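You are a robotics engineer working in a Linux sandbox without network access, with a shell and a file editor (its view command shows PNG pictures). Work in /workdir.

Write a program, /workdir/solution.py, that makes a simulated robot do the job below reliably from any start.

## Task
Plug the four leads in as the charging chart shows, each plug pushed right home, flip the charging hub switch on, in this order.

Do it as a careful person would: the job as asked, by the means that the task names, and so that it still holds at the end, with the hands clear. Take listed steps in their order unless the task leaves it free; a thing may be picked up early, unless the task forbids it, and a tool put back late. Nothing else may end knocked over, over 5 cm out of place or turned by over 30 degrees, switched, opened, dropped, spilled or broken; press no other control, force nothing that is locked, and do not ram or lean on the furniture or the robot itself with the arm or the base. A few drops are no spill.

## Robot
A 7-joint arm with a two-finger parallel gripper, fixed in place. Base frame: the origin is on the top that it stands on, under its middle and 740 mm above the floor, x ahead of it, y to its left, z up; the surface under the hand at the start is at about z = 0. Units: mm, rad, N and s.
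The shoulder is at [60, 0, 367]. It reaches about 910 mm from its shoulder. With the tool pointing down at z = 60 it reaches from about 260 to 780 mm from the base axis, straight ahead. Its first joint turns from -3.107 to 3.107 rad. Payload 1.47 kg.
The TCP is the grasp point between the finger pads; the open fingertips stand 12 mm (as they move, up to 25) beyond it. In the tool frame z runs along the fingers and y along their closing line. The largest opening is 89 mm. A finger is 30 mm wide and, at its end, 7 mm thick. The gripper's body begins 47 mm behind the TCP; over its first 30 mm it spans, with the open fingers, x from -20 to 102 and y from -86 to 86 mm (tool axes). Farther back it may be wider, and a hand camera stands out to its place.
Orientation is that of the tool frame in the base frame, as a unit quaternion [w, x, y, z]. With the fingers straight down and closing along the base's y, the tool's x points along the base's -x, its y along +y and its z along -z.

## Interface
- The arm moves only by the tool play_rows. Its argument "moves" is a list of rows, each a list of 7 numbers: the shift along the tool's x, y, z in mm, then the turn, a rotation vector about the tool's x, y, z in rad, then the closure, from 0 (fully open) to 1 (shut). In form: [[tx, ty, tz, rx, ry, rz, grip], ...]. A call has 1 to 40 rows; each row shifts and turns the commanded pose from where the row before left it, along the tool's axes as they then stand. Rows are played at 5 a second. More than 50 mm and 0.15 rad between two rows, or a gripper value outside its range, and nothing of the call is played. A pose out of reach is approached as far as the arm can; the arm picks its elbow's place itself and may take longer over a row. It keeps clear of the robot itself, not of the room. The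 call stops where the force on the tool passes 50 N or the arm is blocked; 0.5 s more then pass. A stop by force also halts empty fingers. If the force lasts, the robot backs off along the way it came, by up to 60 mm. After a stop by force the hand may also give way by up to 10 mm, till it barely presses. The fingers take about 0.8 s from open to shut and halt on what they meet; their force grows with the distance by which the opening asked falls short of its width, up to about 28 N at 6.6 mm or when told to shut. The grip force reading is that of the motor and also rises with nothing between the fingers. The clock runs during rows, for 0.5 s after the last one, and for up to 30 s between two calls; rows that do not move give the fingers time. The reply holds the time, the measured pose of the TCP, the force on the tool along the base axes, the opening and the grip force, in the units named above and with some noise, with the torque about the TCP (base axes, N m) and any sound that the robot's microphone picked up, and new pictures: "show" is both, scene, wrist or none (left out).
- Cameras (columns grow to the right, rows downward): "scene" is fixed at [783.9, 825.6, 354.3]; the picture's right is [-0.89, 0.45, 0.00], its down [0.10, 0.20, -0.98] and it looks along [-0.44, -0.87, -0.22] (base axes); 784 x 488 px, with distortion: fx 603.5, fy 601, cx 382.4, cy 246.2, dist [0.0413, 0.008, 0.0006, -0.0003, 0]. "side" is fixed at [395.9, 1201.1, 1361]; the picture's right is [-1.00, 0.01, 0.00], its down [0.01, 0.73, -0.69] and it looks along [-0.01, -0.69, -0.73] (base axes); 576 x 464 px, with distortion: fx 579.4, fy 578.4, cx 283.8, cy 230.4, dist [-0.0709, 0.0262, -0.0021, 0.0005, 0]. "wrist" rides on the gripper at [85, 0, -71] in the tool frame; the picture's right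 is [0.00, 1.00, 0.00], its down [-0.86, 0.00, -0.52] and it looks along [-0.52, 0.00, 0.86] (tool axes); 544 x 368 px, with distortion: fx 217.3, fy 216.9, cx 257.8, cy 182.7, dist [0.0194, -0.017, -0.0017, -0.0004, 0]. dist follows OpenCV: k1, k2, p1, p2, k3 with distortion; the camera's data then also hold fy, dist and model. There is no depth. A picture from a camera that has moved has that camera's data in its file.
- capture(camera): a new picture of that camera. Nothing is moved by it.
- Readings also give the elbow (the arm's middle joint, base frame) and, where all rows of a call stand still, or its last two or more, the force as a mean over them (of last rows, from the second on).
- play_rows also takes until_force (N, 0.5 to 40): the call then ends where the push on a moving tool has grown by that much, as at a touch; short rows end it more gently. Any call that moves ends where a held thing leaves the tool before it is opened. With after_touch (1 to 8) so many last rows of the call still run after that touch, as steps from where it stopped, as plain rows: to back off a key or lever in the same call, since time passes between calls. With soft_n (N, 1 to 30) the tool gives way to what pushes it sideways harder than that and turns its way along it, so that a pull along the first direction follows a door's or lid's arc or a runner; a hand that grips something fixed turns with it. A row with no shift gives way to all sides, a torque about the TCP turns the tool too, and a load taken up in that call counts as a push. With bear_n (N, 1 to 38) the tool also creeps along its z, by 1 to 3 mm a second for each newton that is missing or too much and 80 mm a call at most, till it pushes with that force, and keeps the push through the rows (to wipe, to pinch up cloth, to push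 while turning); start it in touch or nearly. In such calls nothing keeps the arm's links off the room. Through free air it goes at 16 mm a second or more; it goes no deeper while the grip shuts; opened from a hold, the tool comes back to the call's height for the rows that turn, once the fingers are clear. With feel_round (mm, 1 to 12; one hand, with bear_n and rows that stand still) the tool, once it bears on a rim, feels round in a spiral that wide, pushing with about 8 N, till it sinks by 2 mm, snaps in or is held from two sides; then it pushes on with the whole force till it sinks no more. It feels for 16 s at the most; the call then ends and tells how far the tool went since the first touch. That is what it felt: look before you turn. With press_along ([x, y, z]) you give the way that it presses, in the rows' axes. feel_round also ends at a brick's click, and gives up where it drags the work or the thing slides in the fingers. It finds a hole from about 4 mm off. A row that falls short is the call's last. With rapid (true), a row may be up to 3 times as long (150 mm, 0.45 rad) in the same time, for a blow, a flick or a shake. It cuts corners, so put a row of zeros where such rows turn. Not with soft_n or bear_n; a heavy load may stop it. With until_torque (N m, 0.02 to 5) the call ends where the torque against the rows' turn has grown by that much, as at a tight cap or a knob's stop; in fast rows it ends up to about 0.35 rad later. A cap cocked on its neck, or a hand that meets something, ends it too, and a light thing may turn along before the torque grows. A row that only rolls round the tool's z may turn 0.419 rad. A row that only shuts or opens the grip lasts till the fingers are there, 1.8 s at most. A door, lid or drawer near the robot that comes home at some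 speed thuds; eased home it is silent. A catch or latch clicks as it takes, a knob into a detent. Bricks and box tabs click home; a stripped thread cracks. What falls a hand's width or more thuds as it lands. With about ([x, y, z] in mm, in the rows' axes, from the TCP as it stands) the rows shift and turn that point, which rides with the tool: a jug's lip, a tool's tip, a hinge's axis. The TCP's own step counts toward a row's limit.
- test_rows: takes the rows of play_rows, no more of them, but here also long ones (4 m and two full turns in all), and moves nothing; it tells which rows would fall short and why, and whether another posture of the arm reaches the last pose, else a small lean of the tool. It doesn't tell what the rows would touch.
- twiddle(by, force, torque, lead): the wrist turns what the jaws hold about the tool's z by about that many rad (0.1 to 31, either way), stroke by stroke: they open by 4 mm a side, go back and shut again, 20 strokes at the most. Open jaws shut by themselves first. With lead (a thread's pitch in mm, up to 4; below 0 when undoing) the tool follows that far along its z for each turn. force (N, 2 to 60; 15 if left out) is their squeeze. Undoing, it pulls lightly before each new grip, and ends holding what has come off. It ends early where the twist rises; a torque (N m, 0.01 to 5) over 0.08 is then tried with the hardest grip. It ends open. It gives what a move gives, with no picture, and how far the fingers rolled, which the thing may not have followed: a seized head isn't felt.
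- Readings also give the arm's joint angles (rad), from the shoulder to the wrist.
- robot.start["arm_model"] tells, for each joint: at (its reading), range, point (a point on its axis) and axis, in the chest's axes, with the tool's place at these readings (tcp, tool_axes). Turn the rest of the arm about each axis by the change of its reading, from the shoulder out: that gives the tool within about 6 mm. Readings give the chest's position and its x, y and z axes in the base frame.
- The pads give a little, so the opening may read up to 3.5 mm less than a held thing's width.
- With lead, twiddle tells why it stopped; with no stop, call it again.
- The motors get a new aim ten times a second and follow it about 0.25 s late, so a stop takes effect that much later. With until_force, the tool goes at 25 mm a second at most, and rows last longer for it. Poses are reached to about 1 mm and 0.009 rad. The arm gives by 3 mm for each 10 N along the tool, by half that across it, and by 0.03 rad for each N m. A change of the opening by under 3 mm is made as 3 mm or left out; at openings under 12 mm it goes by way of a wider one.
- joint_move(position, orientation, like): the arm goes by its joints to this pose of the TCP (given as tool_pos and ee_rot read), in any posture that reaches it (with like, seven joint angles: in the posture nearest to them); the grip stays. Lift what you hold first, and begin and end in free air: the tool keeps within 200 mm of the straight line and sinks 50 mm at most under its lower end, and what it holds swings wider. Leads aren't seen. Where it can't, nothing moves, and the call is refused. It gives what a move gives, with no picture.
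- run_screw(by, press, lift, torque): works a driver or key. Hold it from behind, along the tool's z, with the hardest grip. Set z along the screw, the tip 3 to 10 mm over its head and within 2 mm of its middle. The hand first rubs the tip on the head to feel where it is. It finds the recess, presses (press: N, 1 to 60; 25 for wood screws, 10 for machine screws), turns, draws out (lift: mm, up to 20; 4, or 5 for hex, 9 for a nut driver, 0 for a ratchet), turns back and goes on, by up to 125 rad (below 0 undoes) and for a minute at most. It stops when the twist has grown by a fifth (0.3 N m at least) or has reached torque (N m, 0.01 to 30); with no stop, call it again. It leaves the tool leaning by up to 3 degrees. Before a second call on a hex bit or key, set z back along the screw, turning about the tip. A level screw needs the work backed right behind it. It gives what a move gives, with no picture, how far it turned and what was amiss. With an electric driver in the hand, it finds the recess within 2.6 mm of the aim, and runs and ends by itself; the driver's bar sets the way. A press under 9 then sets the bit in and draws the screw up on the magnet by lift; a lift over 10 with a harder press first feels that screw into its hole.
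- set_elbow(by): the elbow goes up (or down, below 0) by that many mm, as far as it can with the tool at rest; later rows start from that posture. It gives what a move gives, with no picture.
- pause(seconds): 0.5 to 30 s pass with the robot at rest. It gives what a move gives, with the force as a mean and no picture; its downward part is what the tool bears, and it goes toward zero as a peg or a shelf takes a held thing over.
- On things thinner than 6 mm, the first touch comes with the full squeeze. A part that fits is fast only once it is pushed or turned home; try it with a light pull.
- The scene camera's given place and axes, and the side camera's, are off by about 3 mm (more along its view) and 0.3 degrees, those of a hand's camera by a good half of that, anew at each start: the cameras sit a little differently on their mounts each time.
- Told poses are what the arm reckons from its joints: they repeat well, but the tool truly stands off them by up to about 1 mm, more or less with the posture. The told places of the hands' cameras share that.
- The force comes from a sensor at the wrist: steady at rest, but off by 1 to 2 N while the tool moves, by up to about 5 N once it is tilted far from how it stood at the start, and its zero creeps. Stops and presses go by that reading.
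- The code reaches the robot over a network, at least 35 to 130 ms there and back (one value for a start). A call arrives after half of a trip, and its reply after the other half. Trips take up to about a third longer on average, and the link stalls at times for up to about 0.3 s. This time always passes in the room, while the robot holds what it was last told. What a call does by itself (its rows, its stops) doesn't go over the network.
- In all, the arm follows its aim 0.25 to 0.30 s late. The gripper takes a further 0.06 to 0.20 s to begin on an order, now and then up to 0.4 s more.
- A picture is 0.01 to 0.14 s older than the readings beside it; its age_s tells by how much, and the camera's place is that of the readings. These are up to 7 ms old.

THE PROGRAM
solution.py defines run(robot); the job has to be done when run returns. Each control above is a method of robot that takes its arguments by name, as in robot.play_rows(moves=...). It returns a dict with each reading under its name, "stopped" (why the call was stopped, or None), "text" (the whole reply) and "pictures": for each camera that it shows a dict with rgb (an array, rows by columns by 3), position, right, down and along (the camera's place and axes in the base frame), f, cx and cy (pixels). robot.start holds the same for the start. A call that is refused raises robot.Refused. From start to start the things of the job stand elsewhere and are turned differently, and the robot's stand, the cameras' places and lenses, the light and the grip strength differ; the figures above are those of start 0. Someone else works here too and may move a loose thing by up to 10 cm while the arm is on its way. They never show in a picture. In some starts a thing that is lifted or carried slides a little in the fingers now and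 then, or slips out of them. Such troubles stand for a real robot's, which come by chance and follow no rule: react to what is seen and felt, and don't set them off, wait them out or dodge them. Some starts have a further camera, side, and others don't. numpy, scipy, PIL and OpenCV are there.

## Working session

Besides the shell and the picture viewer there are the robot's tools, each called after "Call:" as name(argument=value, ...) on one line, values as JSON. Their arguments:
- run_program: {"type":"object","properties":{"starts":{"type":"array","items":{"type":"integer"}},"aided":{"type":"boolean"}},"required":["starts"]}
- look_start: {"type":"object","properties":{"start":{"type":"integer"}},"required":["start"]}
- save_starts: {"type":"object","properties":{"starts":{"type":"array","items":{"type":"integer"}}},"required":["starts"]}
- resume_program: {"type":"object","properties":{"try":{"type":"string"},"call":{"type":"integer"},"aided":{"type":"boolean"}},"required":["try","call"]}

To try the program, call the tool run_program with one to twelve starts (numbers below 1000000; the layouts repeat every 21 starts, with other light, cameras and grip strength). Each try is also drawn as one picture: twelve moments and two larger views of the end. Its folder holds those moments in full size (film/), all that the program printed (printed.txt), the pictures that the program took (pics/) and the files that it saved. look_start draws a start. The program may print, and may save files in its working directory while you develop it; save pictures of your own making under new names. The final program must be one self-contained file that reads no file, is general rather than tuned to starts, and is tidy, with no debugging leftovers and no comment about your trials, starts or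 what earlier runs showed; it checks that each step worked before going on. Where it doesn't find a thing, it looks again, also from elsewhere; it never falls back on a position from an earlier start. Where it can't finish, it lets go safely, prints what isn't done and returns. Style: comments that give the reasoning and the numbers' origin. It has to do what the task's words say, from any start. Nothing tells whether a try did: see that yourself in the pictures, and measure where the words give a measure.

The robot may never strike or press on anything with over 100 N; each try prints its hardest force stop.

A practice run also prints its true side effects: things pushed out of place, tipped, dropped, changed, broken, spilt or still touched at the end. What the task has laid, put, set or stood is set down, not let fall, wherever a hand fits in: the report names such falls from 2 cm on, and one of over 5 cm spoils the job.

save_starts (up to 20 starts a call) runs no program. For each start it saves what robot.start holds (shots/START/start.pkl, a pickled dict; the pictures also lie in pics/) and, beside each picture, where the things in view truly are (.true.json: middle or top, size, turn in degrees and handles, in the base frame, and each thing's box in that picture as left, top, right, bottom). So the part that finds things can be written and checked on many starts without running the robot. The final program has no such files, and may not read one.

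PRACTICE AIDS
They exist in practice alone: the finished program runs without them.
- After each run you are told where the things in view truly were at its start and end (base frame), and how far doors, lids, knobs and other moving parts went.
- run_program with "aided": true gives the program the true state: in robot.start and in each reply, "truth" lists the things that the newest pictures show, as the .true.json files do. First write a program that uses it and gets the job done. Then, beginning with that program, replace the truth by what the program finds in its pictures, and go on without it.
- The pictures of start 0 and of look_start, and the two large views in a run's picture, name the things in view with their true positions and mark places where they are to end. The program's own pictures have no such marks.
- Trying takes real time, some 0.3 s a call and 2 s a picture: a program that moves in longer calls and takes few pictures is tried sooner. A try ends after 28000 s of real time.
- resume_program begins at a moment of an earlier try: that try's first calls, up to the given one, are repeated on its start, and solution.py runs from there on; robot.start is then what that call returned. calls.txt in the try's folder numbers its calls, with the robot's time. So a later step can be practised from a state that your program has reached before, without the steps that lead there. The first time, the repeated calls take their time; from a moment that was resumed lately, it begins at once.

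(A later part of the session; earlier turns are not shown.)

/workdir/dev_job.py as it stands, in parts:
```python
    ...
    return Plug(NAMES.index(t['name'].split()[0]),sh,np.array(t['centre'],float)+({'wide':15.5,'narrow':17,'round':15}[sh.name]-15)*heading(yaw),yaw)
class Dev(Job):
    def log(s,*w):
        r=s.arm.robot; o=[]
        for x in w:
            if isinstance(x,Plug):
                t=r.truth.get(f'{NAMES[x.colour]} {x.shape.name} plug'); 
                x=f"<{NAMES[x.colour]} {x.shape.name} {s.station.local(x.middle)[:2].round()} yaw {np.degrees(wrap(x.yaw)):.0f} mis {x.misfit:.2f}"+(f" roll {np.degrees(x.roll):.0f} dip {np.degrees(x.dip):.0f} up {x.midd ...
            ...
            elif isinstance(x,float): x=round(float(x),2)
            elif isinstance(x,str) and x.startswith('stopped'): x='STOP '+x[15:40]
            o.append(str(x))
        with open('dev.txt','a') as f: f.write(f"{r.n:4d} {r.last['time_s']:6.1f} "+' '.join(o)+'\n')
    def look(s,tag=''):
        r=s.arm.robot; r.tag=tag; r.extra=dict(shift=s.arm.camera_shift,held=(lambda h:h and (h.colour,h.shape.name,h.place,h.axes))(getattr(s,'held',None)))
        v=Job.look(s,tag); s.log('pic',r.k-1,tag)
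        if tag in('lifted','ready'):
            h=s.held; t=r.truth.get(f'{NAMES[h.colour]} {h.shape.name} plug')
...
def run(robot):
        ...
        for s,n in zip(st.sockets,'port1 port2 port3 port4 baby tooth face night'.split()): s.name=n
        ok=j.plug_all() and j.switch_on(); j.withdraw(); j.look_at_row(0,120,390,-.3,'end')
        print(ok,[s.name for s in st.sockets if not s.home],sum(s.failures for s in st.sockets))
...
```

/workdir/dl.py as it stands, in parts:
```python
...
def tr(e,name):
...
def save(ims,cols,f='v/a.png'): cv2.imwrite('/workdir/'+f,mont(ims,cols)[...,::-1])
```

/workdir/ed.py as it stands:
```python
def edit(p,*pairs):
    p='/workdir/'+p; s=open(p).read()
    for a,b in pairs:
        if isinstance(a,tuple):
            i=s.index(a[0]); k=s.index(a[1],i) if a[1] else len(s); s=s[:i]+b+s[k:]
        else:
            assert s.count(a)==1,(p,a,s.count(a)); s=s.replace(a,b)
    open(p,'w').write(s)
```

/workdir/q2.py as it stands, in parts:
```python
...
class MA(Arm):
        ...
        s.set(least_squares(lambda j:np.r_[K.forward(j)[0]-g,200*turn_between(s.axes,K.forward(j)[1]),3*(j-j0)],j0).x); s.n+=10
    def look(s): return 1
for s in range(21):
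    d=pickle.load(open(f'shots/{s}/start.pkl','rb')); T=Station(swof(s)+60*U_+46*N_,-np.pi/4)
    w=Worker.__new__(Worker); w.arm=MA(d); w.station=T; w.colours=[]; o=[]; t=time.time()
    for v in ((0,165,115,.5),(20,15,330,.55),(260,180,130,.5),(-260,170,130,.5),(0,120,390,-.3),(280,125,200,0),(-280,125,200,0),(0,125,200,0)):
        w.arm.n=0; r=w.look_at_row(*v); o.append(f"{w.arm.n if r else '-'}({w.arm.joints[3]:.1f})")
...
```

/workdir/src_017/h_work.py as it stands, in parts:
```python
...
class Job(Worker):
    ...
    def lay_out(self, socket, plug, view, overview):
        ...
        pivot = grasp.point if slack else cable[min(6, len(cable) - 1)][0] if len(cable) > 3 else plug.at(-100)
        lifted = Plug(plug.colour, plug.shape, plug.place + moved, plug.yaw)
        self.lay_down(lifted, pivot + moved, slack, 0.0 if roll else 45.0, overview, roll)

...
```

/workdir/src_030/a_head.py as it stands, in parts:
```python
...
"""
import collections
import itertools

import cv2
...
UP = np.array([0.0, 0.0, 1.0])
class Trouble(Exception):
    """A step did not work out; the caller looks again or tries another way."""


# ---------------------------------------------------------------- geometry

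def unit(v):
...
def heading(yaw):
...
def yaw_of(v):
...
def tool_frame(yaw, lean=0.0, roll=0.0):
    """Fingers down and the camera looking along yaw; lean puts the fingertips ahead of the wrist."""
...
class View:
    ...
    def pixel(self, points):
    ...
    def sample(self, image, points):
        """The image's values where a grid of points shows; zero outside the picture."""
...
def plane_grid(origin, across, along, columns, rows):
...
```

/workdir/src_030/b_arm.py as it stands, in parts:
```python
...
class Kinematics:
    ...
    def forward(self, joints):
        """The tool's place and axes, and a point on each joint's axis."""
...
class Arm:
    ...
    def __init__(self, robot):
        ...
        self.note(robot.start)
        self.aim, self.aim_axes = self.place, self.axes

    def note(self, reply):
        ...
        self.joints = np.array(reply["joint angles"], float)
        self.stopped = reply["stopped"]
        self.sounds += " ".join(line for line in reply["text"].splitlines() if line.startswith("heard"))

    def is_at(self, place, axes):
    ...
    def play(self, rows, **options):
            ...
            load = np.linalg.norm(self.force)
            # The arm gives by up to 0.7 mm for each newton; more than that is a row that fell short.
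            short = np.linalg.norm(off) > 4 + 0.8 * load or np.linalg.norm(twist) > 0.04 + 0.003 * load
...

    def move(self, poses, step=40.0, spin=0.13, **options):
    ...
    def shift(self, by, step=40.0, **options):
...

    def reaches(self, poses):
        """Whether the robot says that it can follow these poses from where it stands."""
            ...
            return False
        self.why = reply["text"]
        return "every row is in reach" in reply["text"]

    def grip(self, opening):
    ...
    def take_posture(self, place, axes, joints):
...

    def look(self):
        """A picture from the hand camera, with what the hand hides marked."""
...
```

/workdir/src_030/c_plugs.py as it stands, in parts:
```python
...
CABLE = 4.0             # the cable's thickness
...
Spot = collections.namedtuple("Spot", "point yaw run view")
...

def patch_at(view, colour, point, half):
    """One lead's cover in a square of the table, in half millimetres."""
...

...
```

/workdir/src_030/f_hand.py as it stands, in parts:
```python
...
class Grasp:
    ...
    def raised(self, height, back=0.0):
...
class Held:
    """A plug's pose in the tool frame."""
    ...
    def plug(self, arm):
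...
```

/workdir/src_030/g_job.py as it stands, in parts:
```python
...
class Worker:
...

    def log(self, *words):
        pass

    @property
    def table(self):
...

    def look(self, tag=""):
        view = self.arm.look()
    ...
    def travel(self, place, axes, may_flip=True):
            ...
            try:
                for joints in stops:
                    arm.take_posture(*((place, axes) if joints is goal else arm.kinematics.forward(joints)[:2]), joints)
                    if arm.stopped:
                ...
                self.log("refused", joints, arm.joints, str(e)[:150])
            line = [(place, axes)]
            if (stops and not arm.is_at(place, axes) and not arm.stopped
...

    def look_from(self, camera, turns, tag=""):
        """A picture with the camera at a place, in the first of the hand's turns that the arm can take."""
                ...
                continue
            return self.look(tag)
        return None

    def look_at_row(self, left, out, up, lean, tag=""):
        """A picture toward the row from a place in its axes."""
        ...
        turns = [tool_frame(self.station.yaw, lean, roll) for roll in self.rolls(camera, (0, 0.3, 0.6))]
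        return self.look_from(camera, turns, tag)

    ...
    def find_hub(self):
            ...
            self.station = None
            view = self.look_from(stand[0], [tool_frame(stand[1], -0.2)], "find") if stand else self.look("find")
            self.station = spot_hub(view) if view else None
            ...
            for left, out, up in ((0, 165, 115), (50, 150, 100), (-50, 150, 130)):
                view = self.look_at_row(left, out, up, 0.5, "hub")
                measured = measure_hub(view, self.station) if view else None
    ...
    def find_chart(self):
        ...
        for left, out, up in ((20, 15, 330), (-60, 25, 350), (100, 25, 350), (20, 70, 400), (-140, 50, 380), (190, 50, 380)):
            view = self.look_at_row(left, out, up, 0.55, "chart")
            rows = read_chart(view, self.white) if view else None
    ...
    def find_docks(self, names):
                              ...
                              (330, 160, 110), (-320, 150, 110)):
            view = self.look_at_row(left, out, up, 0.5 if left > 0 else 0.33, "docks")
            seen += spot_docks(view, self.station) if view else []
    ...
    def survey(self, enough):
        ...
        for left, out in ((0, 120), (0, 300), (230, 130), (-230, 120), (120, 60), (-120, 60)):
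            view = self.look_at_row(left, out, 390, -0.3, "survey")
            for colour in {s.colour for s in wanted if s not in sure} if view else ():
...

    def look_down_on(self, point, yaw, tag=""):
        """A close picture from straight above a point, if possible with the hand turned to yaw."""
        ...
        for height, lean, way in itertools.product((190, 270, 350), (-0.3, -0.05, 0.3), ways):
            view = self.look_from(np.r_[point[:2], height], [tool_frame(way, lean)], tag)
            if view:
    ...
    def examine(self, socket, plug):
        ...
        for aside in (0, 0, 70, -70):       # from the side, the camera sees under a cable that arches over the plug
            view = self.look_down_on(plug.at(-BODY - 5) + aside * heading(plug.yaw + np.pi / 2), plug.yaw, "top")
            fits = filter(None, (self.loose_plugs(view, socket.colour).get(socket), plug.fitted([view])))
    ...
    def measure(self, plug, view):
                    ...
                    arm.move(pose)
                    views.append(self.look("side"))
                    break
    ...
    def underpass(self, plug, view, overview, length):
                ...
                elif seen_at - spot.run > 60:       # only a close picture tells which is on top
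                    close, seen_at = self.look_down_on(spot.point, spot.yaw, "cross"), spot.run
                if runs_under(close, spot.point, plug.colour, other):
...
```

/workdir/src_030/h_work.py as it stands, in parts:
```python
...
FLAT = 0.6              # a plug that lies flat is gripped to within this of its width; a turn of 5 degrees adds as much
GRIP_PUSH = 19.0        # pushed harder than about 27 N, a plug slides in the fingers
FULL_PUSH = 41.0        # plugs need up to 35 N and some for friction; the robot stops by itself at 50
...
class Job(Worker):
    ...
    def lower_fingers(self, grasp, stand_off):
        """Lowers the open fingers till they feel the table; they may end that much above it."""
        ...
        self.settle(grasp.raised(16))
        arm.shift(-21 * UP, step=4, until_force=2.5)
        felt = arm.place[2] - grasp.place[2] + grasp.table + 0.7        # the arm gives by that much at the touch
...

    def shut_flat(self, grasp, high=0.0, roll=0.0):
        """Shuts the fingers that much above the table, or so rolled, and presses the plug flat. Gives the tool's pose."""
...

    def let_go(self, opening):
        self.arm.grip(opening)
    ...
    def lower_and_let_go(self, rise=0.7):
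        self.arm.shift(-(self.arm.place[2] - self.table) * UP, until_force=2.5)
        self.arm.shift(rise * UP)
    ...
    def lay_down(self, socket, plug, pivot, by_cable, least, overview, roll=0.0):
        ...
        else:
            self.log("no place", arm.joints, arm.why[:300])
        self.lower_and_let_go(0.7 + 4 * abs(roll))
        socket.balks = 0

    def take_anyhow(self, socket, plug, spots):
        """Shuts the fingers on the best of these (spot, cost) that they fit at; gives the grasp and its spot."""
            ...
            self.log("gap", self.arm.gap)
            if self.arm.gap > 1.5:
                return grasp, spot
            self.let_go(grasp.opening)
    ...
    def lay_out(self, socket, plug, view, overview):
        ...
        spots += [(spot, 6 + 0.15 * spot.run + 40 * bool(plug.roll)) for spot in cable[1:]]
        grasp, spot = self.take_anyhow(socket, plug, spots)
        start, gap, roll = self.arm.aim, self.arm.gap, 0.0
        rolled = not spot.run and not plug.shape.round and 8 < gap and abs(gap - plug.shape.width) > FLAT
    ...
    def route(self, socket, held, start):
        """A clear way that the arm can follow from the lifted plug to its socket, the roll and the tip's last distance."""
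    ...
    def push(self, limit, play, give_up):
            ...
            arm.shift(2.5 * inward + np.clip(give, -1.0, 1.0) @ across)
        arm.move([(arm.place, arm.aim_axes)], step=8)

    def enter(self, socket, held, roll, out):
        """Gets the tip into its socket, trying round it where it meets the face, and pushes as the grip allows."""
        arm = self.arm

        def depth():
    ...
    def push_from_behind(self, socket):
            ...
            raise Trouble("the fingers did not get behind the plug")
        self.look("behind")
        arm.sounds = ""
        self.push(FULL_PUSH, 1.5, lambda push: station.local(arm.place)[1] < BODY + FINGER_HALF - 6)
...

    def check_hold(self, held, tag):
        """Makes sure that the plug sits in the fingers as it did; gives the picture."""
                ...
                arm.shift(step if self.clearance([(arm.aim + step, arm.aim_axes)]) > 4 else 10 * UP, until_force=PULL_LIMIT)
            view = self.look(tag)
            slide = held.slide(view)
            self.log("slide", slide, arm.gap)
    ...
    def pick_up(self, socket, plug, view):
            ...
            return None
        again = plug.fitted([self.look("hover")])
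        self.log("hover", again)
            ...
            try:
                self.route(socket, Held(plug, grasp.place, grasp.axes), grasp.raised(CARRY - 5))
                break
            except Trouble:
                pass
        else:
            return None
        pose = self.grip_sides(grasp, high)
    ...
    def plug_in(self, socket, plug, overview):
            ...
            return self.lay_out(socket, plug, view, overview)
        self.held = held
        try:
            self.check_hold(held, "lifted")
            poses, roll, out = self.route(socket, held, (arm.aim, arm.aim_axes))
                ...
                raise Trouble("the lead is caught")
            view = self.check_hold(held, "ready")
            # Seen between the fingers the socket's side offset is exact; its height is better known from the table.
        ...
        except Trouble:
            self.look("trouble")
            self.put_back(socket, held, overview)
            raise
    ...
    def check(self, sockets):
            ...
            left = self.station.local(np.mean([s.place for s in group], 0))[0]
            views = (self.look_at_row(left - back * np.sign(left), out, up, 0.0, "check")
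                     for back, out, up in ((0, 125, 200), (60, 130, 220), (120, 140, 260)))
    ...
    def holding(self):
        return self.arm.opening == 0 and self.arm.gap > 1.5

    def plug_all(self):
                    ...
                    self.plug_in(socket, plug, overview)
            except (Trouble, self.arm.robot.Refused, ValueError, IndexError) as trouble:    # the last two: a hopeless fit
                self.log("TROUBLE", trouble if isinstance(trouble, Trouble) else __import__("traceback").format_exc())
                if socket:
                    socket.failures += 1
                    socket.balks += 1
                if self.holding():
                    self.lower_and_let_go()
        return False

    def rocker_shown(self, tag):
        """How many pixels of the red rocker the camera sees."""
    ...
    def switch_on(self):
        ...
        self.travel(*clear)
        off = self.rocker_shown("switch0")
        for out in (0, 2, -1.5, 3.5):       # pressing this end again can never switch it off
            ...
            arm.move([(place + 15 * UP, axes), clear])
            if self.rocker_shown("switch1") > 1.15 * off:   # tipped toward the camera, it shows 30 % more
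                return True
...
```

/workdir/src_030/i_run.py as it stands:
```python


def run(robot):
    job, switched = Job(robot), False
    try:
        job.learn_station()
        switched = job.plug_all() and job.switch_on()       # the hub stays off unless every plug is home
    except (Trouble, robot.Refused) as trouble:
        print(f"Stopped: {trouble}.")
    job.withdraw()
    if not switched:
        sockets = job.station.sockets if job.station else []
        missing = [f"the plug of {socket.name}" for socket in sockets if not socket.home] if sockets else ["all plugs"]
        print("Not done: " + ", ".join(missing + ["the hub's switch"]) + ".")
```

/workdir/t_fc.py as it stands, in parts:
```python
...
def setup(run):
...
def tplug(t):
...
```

```bash
cd /workdir && grep -hE " (gap|pressed) " runs/02[6-9]*/dev.txt runs/030*/dev.txt | awk '$3=="pressed" || (NF>=6 && ($5!=0 || $6!=0))' | cut -c1-70 | head -60
```

```text
  92  394.5 gap 9.1 7.33 0.0
  98  402.2 gap 9.1 0.0 -0.5
 105  411.3 gap 9.1 0.0 0.5
 262  770.3 gap 14.1 2.16 0.0
 265  776.5 pressed 14.1 24 0.3
  71  517.2 gap 15.2 4.0 0.0
  74  526.3 pressed 14.1 24 0.0
 214  248.8 gap 14.1 2.57 0.0
 217  255.5 pressed 14.1 24 0.2
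 399  522.4 gap 14.0 2.76 0.0
 402  530.8 pressed 14.0 24 0.3
 448  640.0 gap 14.1 2.03 0.0
 451  646.9 pressed 14.1 24 2.3
 454  656.1 pressed 14.1 34 1.3
 106  142.3 gap 14.0 2.66 0.0
 109  149.3 pressed 14.0 24 -0.9
 392  538.5 gap 13.9 4.07 0.0
 395  547.0 pressed 13.9 24 0.1
 142  181.6 gap 14.0 4.41 0.0
 145  188.8 pressed 14.0 24 -0.4
```

```bash
cd /workdir && cat > e40.py <<'E'
from ed import edit
edit('src/b_arm.py',
("""        self.stopped = reply["stopped"]
""","""        self.stopped = reply["stopped"]
        self.fell_short = "out of reach" in reply["text"]
"""),
(("""            # The arm gives by up to 0.7 mm""","""                self.aim, self.aim_axes = self.place, self.axes
                return False"""),
"""            # At full stretch the arm gives by 1.5 mm for each newton; farther off than that, it has lost the aim.
            lost = np.linalg.norm(off) > 4 + 1.6 * load or np.linalg.norm(twist) > 0.04 + 0.006 * load
            if self.stopped or self.fell_short or lost:
"""),
("""    def reaches(self, poses):""","""    def touch_down(self, depth):
        \"\"\"Sinks till the table is felt. A stop comes 0.3 s late and the arm is stiff near its base, so at 10 mm a second.\"\"\"
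        self.shift(-depth * UP, step=2, until_force=2.5)

    def reaches(self, poses):"""))
edit('src/c_plugs.py',
("""def patch_at(view""","""def open_stretches(view, plug, table):
    \"\"\"Spots where a lead's cable lies alone and nearly straight, for when it can't be followed from the plug.\"\"\"
    steps = np.arange(-240.0, 240.0)
    grid = plane_grid(np.r_[plug.middle[:2], table + CABLE / 2], heading(0), heading(np.pi / 2), steps, steps)
    leads, spots = grid[view.sample(view.leads, grid) > 0.5], []
    for point in grid[view.sample(view.layers[plug.colour], grid) > 0.5][::10]:
        near = leads[np.linalg.norm(leads - point, axis=1) < 20]
        middle, to_plug = near.mean(0), plug.middle - point
        spreads, ways = np.linalg.eigh((near - middle).T @ (near - middle) / len(near))
        # 40 of cable spread by 11.5 along it and by 1.2 across.
        if (spreads[2] > 10 ** 2 and spreads[1] < 1.8 ** 2 and np.linalg.norm(to_plug) > 80
                and all(np.linalg.norm(middle - spot.point) > 20 for spot in spots)):
            spots.append(Spot(middle, yaw_of(ways[:, 2] * (ways[:, 2] @ to_plug)), np.linalg.norm(to_plug), view))
    return spots


def patch_at(view"""))
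edit('src/h_work.py',
("""GRIP_PUSH = 19.0 ""","""EMPTY = 0.8             # shut on nothing the fingers read 0.4 at most; on a cable, which they squash, 1.2 or more
GRIP_PUSH = 19.0 """),
("arm.shift(-21 * UP, step=4, until_force=2.5)","arm.touch_down(21)"),
(("    def shut_flat(","    def let_go("),'''    def shut_flat(self, grasp, high):
        """Shuts the fingers that much above the table and presses the plug down flat. Gives the tool's pose."""
        arm = self.arm
        place, axes = arm.place, arm.axes
        floor = place[2]
        if high:
            arm.shift(high * UP)
        arm.grip(0.0)
        self.log("gap", arm.gap, high)
        # The pads hold a plug as it lay, even by its corners, until it slides between them: at about 27 N.
        for force in (24, 34) if high and arm.gap > grasp.width - 2 else ():
            arm.shift(-(arm.place[2] - floor + 18) * UP, step=0.7, until_force=force)
            arm.shift(6 * UP)
            arm.touch_down(9)
            self.log("pressed", arm.gap, force, arm.place[2] - floor)
            place = np.r_[place[:2], arm.place[2] + 0.5]
            if arm.place[2] < floor + 1.5:
                break
        return place, axes

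    def grip_sides(self, grasp, high):
        """Gets a plug flat between the pads and gives the tool's pose; None, with open fingers, if it won't lie so."""
        arm = self.arm
        self.lower_fingers(grasp, 2.5)
        low, pose = (arm.place, arm.aim_axes), self.shut_flat(grasp, high)
        for _ in range(3):
            over = arm.gap - grasp.width
            if over < FLAT:
                break
            arm.grip(grasp.opening)
            arm.move([low], step=2, until_force=4)
            # Held by its corners: each mm too much is about 2.5 that one edge stands up; 2 more are left to press.
            pose = self.shut_flat(grasp, min(2.5 * over + 2, 7.0))
        if abs(arm.gap - grasp.width) < FLAT:
            return pose
        arm.move([low], step=2, until_force=2.5)
        self.let_go(grasp.opening + 2)
        return None

'''),
("self.arm.shift(-(self.arm.place[2] - self.table) * UP, until_force=2.5)","self.arm.touch_down(self.arm.place[2] - self.table)"),
("if self.arm.gap > 1.5:\n","if self.holding():\n"),
("self.arm.opening == 0 and self.arm.gap > 1.5","self.arm.opening == 0 and self.arm.gap > EMPTY"),
("""        grasp, spot = self.take_anyhow(socket, plug, spots)
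""","""        if socket.balks > 1:    # buried or misread: dragged by any free part of its cable, it comes out of the heap
            spots += [(spot, 10 + 0.1 * spot.run) for spot in open_stretches(view, plug, self.table)]
        grasp, spot = self.take_anyhow(socket, plug, spots)
"""),
("""        arm.move([(arm.place, arm.aim_axes)], step=8)
""","""        arm.move([(arm.place, arm.aim_axes)], step=8)
        for _ in range(8):      # a push that is left over would throw the hand forward as the fingers open
            if (rest - arm.force) @ inward < 5:
                break
            arm.shift(-4 * inward)
"""))
E
python3 e40.py && sh build.sh dev_job.py && cat t_fc.py | head -30; cat sv.py | head -30
```

```text
from dl import *
import time
NAMES=['orange','teal','red','purple']
exec(open('src_021/c_plugs.py').read().split('def follow_cable(')[1].split('def patch_at')[0].join(['def old_follow(','']))
def setup(run):
    L=load(run); white=table_colour(mkview(L[0])); 
    c=[e for e in L if e['tag']=='chart'][-1]; cols=[a for a,_ in read_chart(mkview(c),white)]
    def V(i):
        v=mkview(L[i],L[i]['extra']['shift']); paint(v,white,cols); return v
    return L,V
def cases(run):
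    import re; out=[]; sv=None
    for l in open(run+'/dev.txt'):
        w=l.split()
        if len(w)>4 and w[2]=='pic':
            if w[4]=='survey': sv=int(w[3])
            if w[4]=='top': top=int(w[3])
        if len(w)>3 and w[2]=='top': out.append((top,sv,w[3][1:],w[4]))
    return out
def tplug(t):
    sh={'wide':WIDE,'narrow':NARROW,'round':ROUND}[t['name'].split()[1]]; yaw=np.radians(t['yaw']+90)
    return Plug(NAMES.index(t['name'].split()[0]),sh,np.array(t['centre'],float)+({'wide':15.5,'narrow':17,'round':15}[sh.name]-15)*heading(yaw),yaw)
if __name__=='__main__':
  ims=[]
  for a in sys.argv[1:]:
    r,ii=a.split(':'); run='runs/'+r.replace('_','_start'); L,V=setup(run)
    for top,sv,c,s in cases(run):
        if str(top) not in ii.split(','): continue
        v,o=V(top),V(sv); p=tplug(tr(L[top],f'{c} {s} plug') or tr(L[sv],f'{c} {s} plug'))
        p=min([q.fitted([v]) for q in (p,Plug(p.colour,p.shape,p.middle,p.yaw+np.pi))],key=lambda q:q.misfit)
# sv.py RUN PLUGNAME [from to] : the survey before each attempt at that plug
from dl import *
import re
ims=[]
for a in sys.argv[1:]:
    run,name,*rg=a.split(':'); d='runs/'+run.replace('_','_start'); L=load(d); last=None; I=[]
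    for l in open(d+'/dev.txt'):
        w=l.split()
        if len(w)>4 and w[2]=='pic' and w[4]=='survey' and (last is None or fresh): last=int(w[3]); fresh=False
        if len(w)>3 and w[2]=='next':
            fresh=True
            if name in l.split('{')[0]: I.append(last)
    for i in (I[int(rg[0]):int(rg[1])] if rg else I): ims.append(lab(cv2.resize(L[i]['pic']['rgb'][0:230,60:460],None,fx=1.4,fy=1.4,interpolation=cv2.INTER_CUBIC),f'{run} {i}'))
save(ims,3)
```

```bash
cd /workdir && cat > t_os.py <<'E'
from t_fc import *
ims=[]
for run,i,name in (('runs/030_start68',44,'purple wide plug'),('runs/030_start76',105,'purple round plug'),('runs/030_start76',121,'purple round plug'),('runs/030_start76',134,'purple wide plug')):
    L,V=setup(run); v=V(i); p=tplug(tr(L[i],name)); t=time.time(); sp=open_stretches(v,p,0.0); print(len(sp),time.time()-t)
    im=cv2.resize(v.rgb,None,fx=1.5,fy=1.5).clip(0,255).astype(np.uint8).copy()
    for s in sp:
        a,b=(v.pixel(s.point)*1.5).astype(int),(v.pixel(s.point+12*heading(s.yaw))*1.5).astype(int)
        cv2.arrowedLine(im,tuple(map(int,a)),tuple(map(int,b)),(255,255,0),1,tipLength=.4)
    ims.append(im)
save(ims,2)
E
python3 t_os.py
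```

```text
11 0.09760713577270508
4 0.0638284683227539
1 0.0640866756439209
2 0.05958247184753418
```

View /workdir/v/a.png

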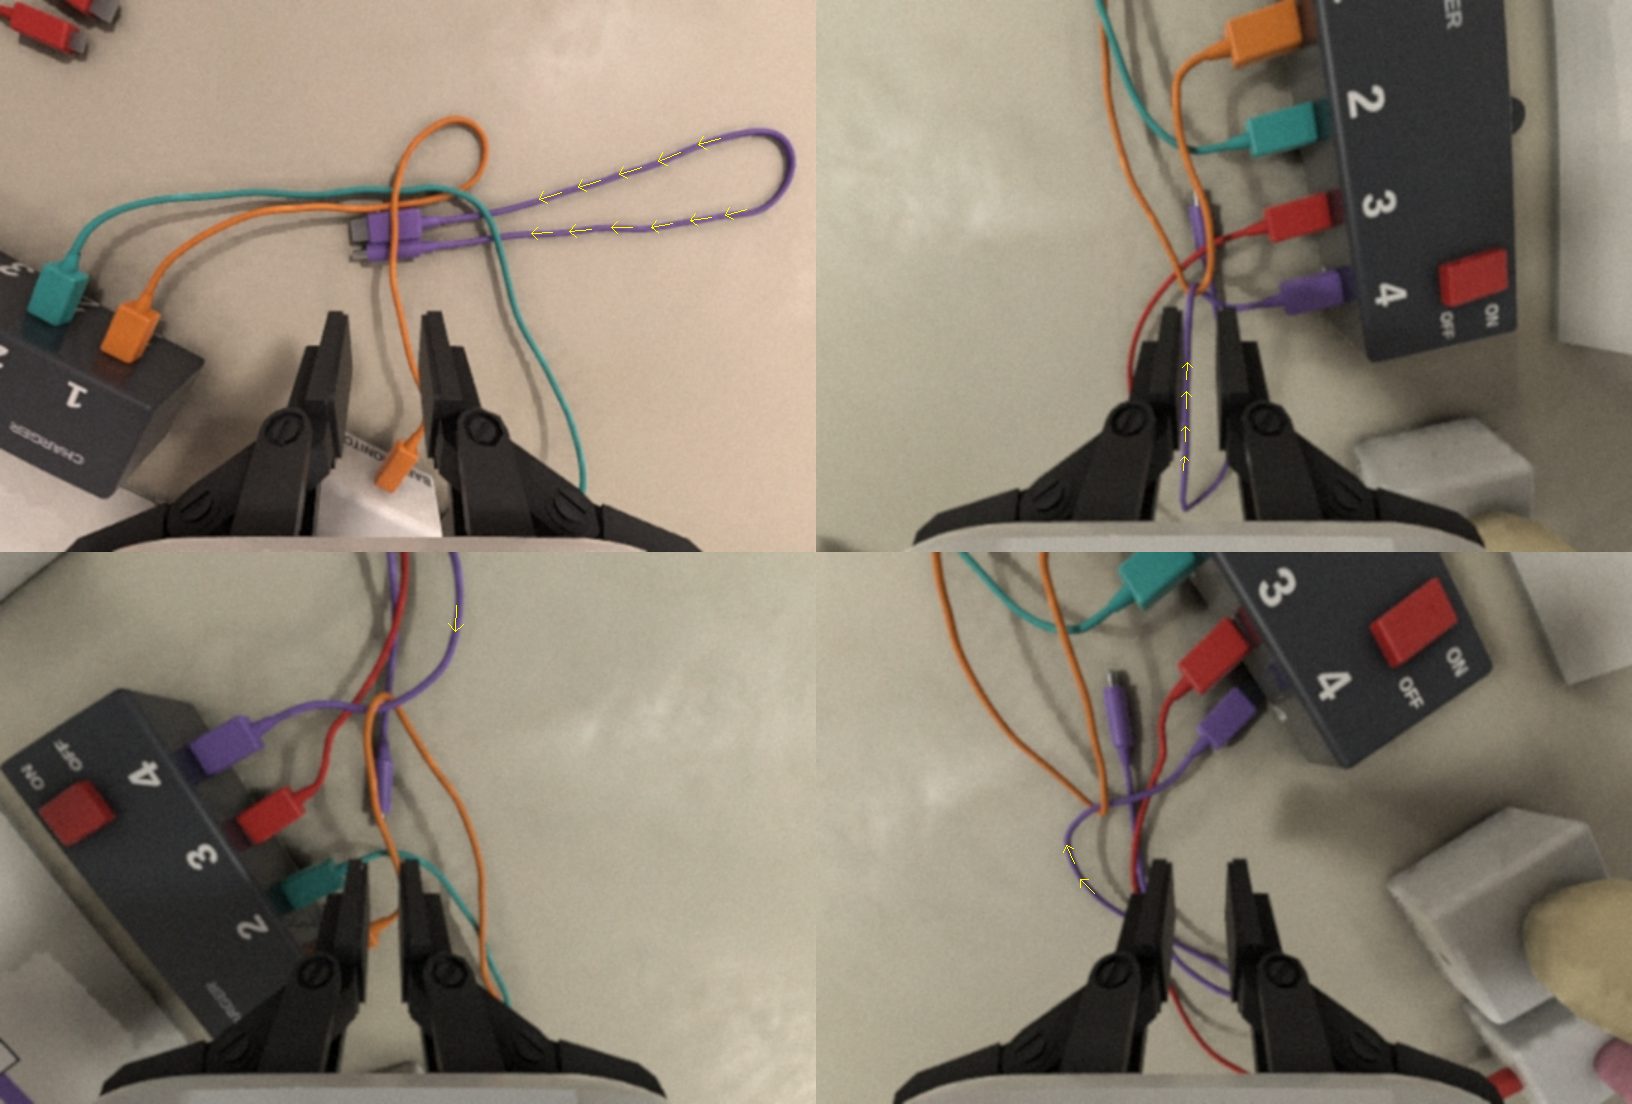

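```bash
cd /workdir && cp -r src src_032 && cat > e41.py <<'E'
from ed import edit
import re,glob
edit('src/a_head.py',
('''    """A step did not work out; the caller looks again or tries another way."""
''','''    """A step did not work out; the caller looks again or tries another way."""


MISHAPS = (Trouble, ValueError, IndexError, cv2.error)      # the others come of a fit that has nothing to go on
'''))
edit('src/b_arm.py',('''        self.why = reply["text"]
''','''        self.why = reply["text"]    #D
'''))
edit('src/g_job.py',
('''    def log(self, *words):
        pass

''',''),
('def look(self, tag=""):','def look(self):'),
(('''            try:
                for joints in stops:''','''            line = [(place, axes)]'''),
'''            with contextlib.suppress(arm.robot.Refused):    # then nothing has moved, and rows may still get there
                for joints in stops:
                    arm.take_posture(*((place, axes) if joints is goal else arm.kinematics.forward(joints)[:2]), joints)
                    if arm.stopped:
                        self.log("travel stopped", arm.stopped)
                        break
'''),
('def look_from(self, camera, turns, tag=""):','def look_from(self, camera, turns):'),
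('return self.look(tag)','return self.look()'),
('def look_at_row(self, left, out, up, lean, tag=""):','def look_at_row(self, left, out, up, lean):'),
('return self.look_from(camera, turns, tag)','return self.look_from(camera, turns)'),
('[tool_frame(stand[1], -0.2)], "find") if stand else self.look("find")','[tool_frame(stand[1], -0.2)]) if stand else self.look()'),
(', 0.5, "hub")',', 0.5)'),(', 0.55, "chart")',', 0.55)'),(' else 0.33, "docks")',' else 0.33)'),(', -0.3, "survey")',', -0.3)'),
('def look_down_on(self, point, yaw, tag=""):','def look_down_on(self, point, yaw):'),
('[tool_frame(way, lean)], tag)','[tool_frame(way, lean)])'),
(', plug.yaw, "top")',', plug.yaw)'),('self.look("side")','self.look()'),(', spot.yaw, "cross")',', spot.yaw)'))
edit('src/a_head.py',('import collections\n','import collections\nimport contextlib\n'))
edit('src/h_work.py',
('''        else:
            self.log("no place", arm.joints, arm.why[:300])
''','''        else:   #D
            self.log("no place", arm.joints, arm.why[:300])
'''),
('        self.look("behind")\n',''),
('def check_hold(self, held, tag):','def check_hold(self, held):'),
('            view = self.look(tag)\n            slide','            view = self.look()\n            slide'),
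('self.look("hover")','self.look()'),
('        self.held = held\n','        self.held = held    #D\n'),
('self.check_hold(held, "lifted")','self.check_hold(held)'),('self.check_hold(held, "ready")','self.check_hold(held)'),
('            self.look("trouble")\n',''),
(', 0.0, "check")',', 0.0)'),
('''            except (Trouble, self.arm.robot.Refused, ValueError, IndexError) as trouble:    # the last two: a hopeless fit
                self.log("TROUBLE", trouble if isinstance(trouble, Trouble) else __import__("traceback").format_exc())
''','''            except (*MISHAPS, self.arm.robot.Refused):
                self.log("TROUBLE", __import__("traceback").format_exc())
'''),
('def rocker_shown(self, tag):','def rocker_shown(self):'),('        view = self.look(tag)\n','        view = self.look()\n'),
('rocker_shown("switch0")','rocker_shown()'),('rocker_shown("switch1")','rocker_shown()'),
('''            try:
                self.route(socket, Held(plug, grasp.place, grasp.axes), grasp.raised(CARRY - 5))
                break
            except Trouble:
                pass
''','''            with contextlib.suppress(Trouble):      # the lean is fixed by the grasp, so the way is planned before it
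                self.route(socket, Held(plug, grasp.place, grasp.axes), grasp.raised(CARRY - 5))
                break
'''))
edit('src/i_run.py',('except (Trouble, robot.Refused) as trouble:','except (*MISHAPS, robot.Refused) as trouble:'))
edit('dev_rec.py',
("""    def look(s,tag=''):
        r=s.arm.robot;""","""    def look(s):
        import sys; f=sys._getframe(1)
        while f.f_code.co_name.startswith('look') or f.f_code.co_name[0]=='<': f=f.f_back
        n=f.f_code.co_name; tag=dict(examine='top',measure='side',pick_up='hover',check_hold='lifted',find_chart='chart',find_hub='hub',find_docks='docks',underpass='cross',rocker_shown='switch',run='end').get(n,n)
        r=s.arm.robot;"""),
("v=Job.look(s,tag)","v=Job.look(s)"),
("            elif isinstance(x,str) and x.startswith('stopped')","            elif isinstance(x,str) and x.startswith('Traceback') and 'Trouble: ' in x.splitlines()[-1]: x=x.splitlines()[-1].split('Trouble: ')[1]\n            elif isinstance(x,str) and x.startswith('stopped')"))
edit('dev_job.py',(",-.3,'end')",",-.3)"))
E
python3 e41.py && cat > build.sh <<'E'
#!/bin/sh
# dev build: sh build.sh dev_job.py ; final: sh build.sh
cd /workdir
if [ -n "$1" ]; then cat src/*.py dev_rec.py "$@" > solution.py; else cat src/*.py | grep -vE '^ *self\.log\(|#D$' > solution.py; fi
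python3 -m py_compile solution.py
E
sh build.sh && grep -nE 'log|tag|#D|"\)$' solution.py | grep -v Trouble; wc -l solution.py; awk 'length>135' solution.py | wc -l; awk 'length>125' solution.py | wc -l
cat > unused.py <<'E'
import ast,re,collections
src=open('solution.py').read(); t=ast.parse(src)
words=collections.Counter(re.findall(r'\w+',re.sub(r'#.*','',re.sub(r'""".*?"""','',src,flags=re.S))))
for n in ast.walk(t):
    if isinstance(n,(ast.FunctionDef,ast.ClassDef)) and words[n.name]<2 and n.name not in('run',): print('unused def',n.name)
    if isinstance(n,ast.FunctionDef):
        st={x.id for x in ast.walk(n) if isinstance(x,ast.Name) and isinstance(x.ctx,ast.Store)}|{a.arg for a in n.args.args}
        ld={x.id for x in ast.walk(n) if isinstance(x,ast.Name) and isinstance(x.ctx,ast.Load)}
        for v in st-ld-{'_','self'}: print('unused var',n.name,v)
ld={x.attr for x in ast.walk(t) if isinstance(x,ast.Attribute) and isinstance(x.ctx,ast.Load)}
print('attrs',{x.attr for x in ast.walk(t) if isinstance(x,ast.Attribute) and isinstance(x.ctx,ast.Store)}-ld)
ld={x.id for x in ast.walk(t) if isinstance(x,ast.Name) and isinstance(x.ctx,ast.Load)}
print('globals',{x.id for n in t.body if isinstance(n,ast.Assign) for x in ast.walk(n) if isinstance(x,ast.Name) and isinstance(x.ctx,ast.Store)}-ld)
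import builtins
df={x.id for x in ast.walk(t) if isinstance(x,ast.Name) and isinstance(x.ctx,ast.Store)}|{a.arg for a in ast.walk(t) if isinstance(a,ast.arg)}|{n.name for n in ast.walk(t) if isinstance(n,(ast.FunctionDef,ast.ClassDef,ast.alias,ast.ExceptHandler))}|set(dir(builtins))|{'np'}
print('undefined',ld-df)
E
python3 unused.py
```

```text
302:        self.why = reply["text"]    #D
504:Spot = collections.namedtuple("Spot", "point yaw run view")
708:    count, labels = cv2.connectedComponents(cv2.morphologyEx(red.astype(np.uint8), cv2.MORPH_OPEN, np.ones((4, 4))))
741:    bright, dark = (cv2.filter2D(np.log(grey + 12) * clear, -1, kernel) / (share + 1e-6)
786:    paper = cv2.morphologyEx(grey, cv2.MORPH_CLOSE, np.ones((len(grey) // 2 | 1,) * 2))
835:        lines |= cv2.morphologyEx(vivid, cv2.MORPH_OPEN, stroke)
1020:            self.log("travel", rise, len(stops))
1025:                        self.log("travel stopped", arm.stopped)
1033:            self.log("not there", goal, round(self.clearance(along_path((arm.aim, arm.aim_axes), line))), getattr(arm, "why", "")[:200])
1180:            self.log("top", seen)
1198:        self.log("stereo", tilted)
1225:        self.log("check", socket.name, out, aside, plug.misfit)
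1265:        self.log("touch", (arm.place - grasp.place) @ frame(grasp.yaw), arm.force, arm.stopped)
1281:        self.log("gap", arm.gap, high)
1287:            self.log("pressed", arm.gap, force, arm.place[2] - floor)
1329:            self.log("draw out")
1381:                self.log("lay down", self.station.axes @ shift, spin, roll, pivot.run)
1384:        else:   #D
1385:            self.log("no place", arm.joints, arm.why[:300])
1404:            self.log("lay out", cost, round(grasp.width), np.linalg.norm(grasp.point - plug.place))
1414:            self.log("gap", self.arm.gap)
1441:                    self.log("CAGE", arm.force, np.linalg.norm(arm.place - foot))
1517:                    self.log("route", np.degrees(sweep), roll, out, self.station.axes @ by)
1542:            self.log("  push", round(self.station.local(arm.place)[1], 1), self.station.axes @ force, stray, arm.sounds)
1570:            self.log("try", left, up, self.station.local(arm.place)[1] + depth())
1574:                    self.log("caught")
1597:        self.log("behind", roll, lean)
1616:            self.log("slide", slide, arm.gap)
1627:        self.log("litter", np.array(litter))
1638:        self.log("hover", again)
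1666:            self.log("under", under.run, self.station.local(under.point))
1673:        self.held = held    #D
1678:                self.log(arm.stopped, arm.force)
1684:            self.log("seen", None if seen is None else self.station.axes @ (seen - socket.place))
1706:            self.log("finish", socket.name, socket.home)
1719:        self.log("taken out", arm.gap, arm.sounds)
1769:        self.log("next", socket.name, {s.name[-7:]: round(cost(s)) for s in found})
1799:                self.log("TROUBLE", __import__("traceback").format_exc())
1814:        self.log("rocker", shown.sum())
1834:                self.log("switch", self.station.axes @ (arm.place - place), arm.force, arm.sounds)
1858:        print(f"Stopped: {trouble}.")
1863:        print("Not done: " + ", ".join(missing + ["the hub's switch"]) + ".")
1863 solution.py
4
18
attrs {'held'}
globals set()
undefined set()Traceback (most recent call last):
  File "/workdir/e41.py", line 69, in <module>
    edit('dev_rec.py',
    ~~~~^^^^^^^^^^^^^^
    ("""    def look(s,tag=''):
    ^^^^^^^^^^^^^^^^^^^^^^^^^^^
    ...<5 lines>...
    ("v=Job.look(s,tag)","v=Job.look(s)"),
    ^^^^^^^^^^^^^^^^^^^^^^^^^^^^^^^^^^^^^^
    ("            elif isinstance(x,str) and x.startswith('stopped')","            elif isinstance(x,str) and x.startswith('Traceback') and 'Trouble: ' in x.splitlines()[-1]: x=x.splitlines()[-1].split('Trouble: ')[1]\n            elif isinstance(x,str) and x.startswith('stopped')"))
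    ^^^^^^^^^^^^^^^^^^^^^^^^^^^^^^^^^^^^^^^^^^^^^^^^^^^^^^^^^^^^^^^^^^^^^^^^^^^^^^^^^^^^^^^^^^^^^^^^^^^^^^^^^^^^^^^^^^^^^^^^^^^^^^^^^^^^^^^^^^^^^^^^^^^^^^^^^^^^^^^^^^^^^^^^^^^^^^^^^^^^^^^^^^^^^^^^^^^^^^^^^^^^^^^^^^^^^^^^^^^^^^^^^^^^^^^^^^^^^^^^^^^^^^^^^^^^^^^^^^^^^^^^^^^^^^^^^^^^^^^^
  File "/workdir/ed.py", line 7, in edit
    assert s.count(a)==1,(p,a,s.count(a)); s=s.replace(a,b)
           ^^^^^^^^^^^^^
AssertionError: ('/workdir/dev_rec.py', "    def look(s,tag=''):\n        r=s.arm.robot;", 0)
```

```bash
cd /workdir && grep -n "class Dev\|def look\|def run" dev_rec.py dev_job.py && python3 - <<'E'
from ed import edit
import re
f='dev_job.py' if 'class Dev' in open('dev_job.py').read() else 'dev_rec.py'
edit(f,
("""    def look(s,tag=''):
        r=s.arm.robot;""","""    def look(s):
        import sys; f=sys._getframe(1)
        while f.f_code.co_name.startswith('look') or f.f_code.co_name[0]=='<': f=f.f_back
        n=f.f_code.co_name; tag=dict(examine='top',measure='side',pick_up='hover',check_hold='lifted',find_chart='chart',find_hub='hub',find_docks='docks',underpass='cross',rocker_shown='switch',run='end').get(n,n)
        r=s.arm.robot;"""),
("v=Job.look(s,tag)","v=Job.look(s)"),
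("            elif isinstance(x,str) and x.startswith('stopped')","            elif isinstance(x,str) and x.startswith('Traceback') and 'Trouble: ' in x.splitlines()[-1]: x=x.splitlines()[-1].split('Trouble: ')[1]\n            elif isinstance(x,str) and x.startswith('stopped')"))
edit('dev_job.py',(",-.3,'end')",",-.3)"))
E
cat > build.sh <<'E'
#!/bin/sh
# dev build: sh build.sh dev_job.py ; final: sh build.sh
cd /workdir
if [ -n "$1" ]; then cat src/*.py dev_rec.py "$@" > solution.py; else cat src/*.py | grep -vE '^ *self\.log\(|#D$' > solution.py; fi
python3 -m py_compile solution.py
E
sh build.sh && grep -nE '\blog\b|\btag\b|#D' solution.py; wc -l solution.py; awk 'length>125 {print FILENAME":"FNR": "length}' solution.py | tr '\n' ' '; python3 unused.py
```

```text
dev_job.py:6:class Dev(Job):
dev_job.py:18:    def look(s,tag=''):
dev_job.py:26:def run(robot):
740:    bright, dark = (cv2.filter2D(np.log(grey + 12) * clear, -1, kernel) / (share + 1e-6)
1828 solution.py
solution.py:211: 131 solution.py:213: 126 solution.py:391: 131 solution.py:479: 135 solution.py:494: 126 solution.py:527: 129 solution.py:803: 130 solution.py:851: 128 solution.py:931: 129 solution.py:1103: 130 solution.py:1106: 130 solution.py:1350: 141 solution.py:1355: 143 solution.py:1367: 147 solution.py:1383: 133 solution.py:1487: 129 solution.py:1732: 126 attrs set()
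globals set()
undefined set()
```

```bash
cd /workdir && awk 'length>122 {print FNR": "$0}' solution.py
```

```text
211:                 options.insert(0, self.solve(place, axes, swivel, joints * [1, 1, 1, 1, 1, -1, 1] + [0, 0, 0, 0, np.pi, 0, np.pi]))
213:                 if joints is not None and np.all((joints > self.limits[:, 0] + spare) & (joints < self.limits[:, 1] - spare)):
293:         """Sinks till the table is felt. A stop comes 0.3 s late and the arm is stiff near its base, so at 10 mm a second."""
391:     """A plug's pose, how badly its outline matched the pictures (0 is perfect) and how much of what is in sight has its colour."""
452:             parts = [(plug.cover(view, pixels, blur) - own) * weight for view, (pixels, own, weight) in zip(views, windows)]
479:     grid = plane_grid(np.r_[(centre[:2] + view.place[:2]) / 2, table + shape.height / 2], heading(0), heading(np.pi / 2), steps, steps)
494:         scores.append(cv2.filter2D(own, -1, ((1.0 * body + 1.0 * tail - 0.8 * rim) / (body | tail).sum()).astype(np.float32)))
527:         lines = [lines[k // len(bends)] + [Spot(steps[k, -1], ways[k], run, views[chosen[k]])] * int(own[k] > 0.6) for k in kept]
769:     seen = [(left, spot_socket(view, rough, Socket("", WIDE, rough.at(left, 0, SOCKET_HEIGHT)), 2.5)) for left in PORTS_AT]
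803:     return max(cv2.matchTemplate(strokes(label), strokes(cv2.resize(name, (2 * width, 2 * height), interpolation=cv2.INTER_AREA)),
851:         if to_picture is None or min(hues) < 0.25 or np.abs(cv2.perspectiveTransform(sheet[None], to_picture) - ends).max() > 4:
931:             columns, rows = np.meshgrid(round(parts[0][:, 0].mean()) + np.arange(-half, half + 1), round(end) + np.arange(-7, 8))
1033:         """Rolls about the plugs' way that ease the reach: the wrist comes nearer at far places and goes off at near ones."""
1074:         for left, out, up in ((20, 15, 330), (-60, 25, 350), (100, 25, 350), (20, 70, 400), (-140, 50, 380), (190, 50, 380)):
1103:         places = [d.seen_from + (d.place - d.seen_from) * (level - d.seen_from[2]) / (d.place[2] - d.seen_from[2]) for d in docks]
1106:         station.ports = [Socket(f"hub port {k + 1}", WIDE, station.at(left, 0, SOCKET_HEIGHT)) for k, left in enumerate(PORTS_AT)]
1110:             dock.place = dock.seen_from + ray * ((station.origin - dock.seen_from) @ station.inward / (ray @ station.inward))
1146:         """The loose plugs, {socket: (plug, view)}, each as it was seen best; looks from more places till enough are sure."""
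1350:                 limits += [np.linalg.norm(taut[0] - anchor.place) + taut[1] - LEAD_REACH, 0.1 * (30 - np.sign(end - start) * (left - start))]
1353:                     + 150 * max(0.0, 1.0 - abs(wrap(yaw - yaw_of(middle) - 1.6))))      # there the last joint's range ends
1355:             options.append((cost, shift, np.clip(spin, -most, most), Grasp(middle - 6 * heading(yaw), yaw, plug.shape.width, 3.0, self.table)))
1367:             poses = [(place, rolled @ arm.aim_axes) for place in (over - (0 if by_cable else 30) * heading(plug.yaw + spin), down + 12 * UP, down)]
1383:             grasp = Grasp(spot.point - low_corner, spot.yaw + flip, CABLE if spot.run else plug.width, spare, self.table, lean, roll)
1416:         A cable keeps a bend, and lies with that bend flat. The new one is in the plug's flat, so the plug lies flat too."""
1447:         by_cable, run = spot.run > 80, spot.run + (190 if rolled else 100)  # a shorter end of cable carries its plug stiffly
1452:             lost = max(spot.run + 70 - last.run, 0)     # where the cable was lost from sight, it is taken to go straight on
1484:         """A clear way that the arm can follow from the lifted plug to its socket, the roll and the tip's last distance."""
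1487:         sweeps = sorted((short, short - np.sign(short) * 2 * np.pi), key=lambda sweep: max(abs(self.arm.joints[6] - sweep), 3.0))
1514:         """Pushes inward in small steps till the snap or the limit, then eases off; gives way to side loads by up to play."""
1591:                 arm.shift(step if self.clearance([(arm.aim + step, arm.aim_axes)]) > 4 else 10 * UP, until_force=PULL_LIMIT)
1623:             grasp = Grasp(plug.at(-HOLD_AT), plug.yaw, plug.shape.width, (grasp.opening - grasp.width) / 2, self.table, lean)
1732:             buries = any(abs(left) < 45 and out < 130 for left, out, _ in ahead)    # its cable would hang over the other plug
1800:                 # Its end sinks by 3 and clicks on the way; it may need 35 N, and is at its stop when the push grows again.
```

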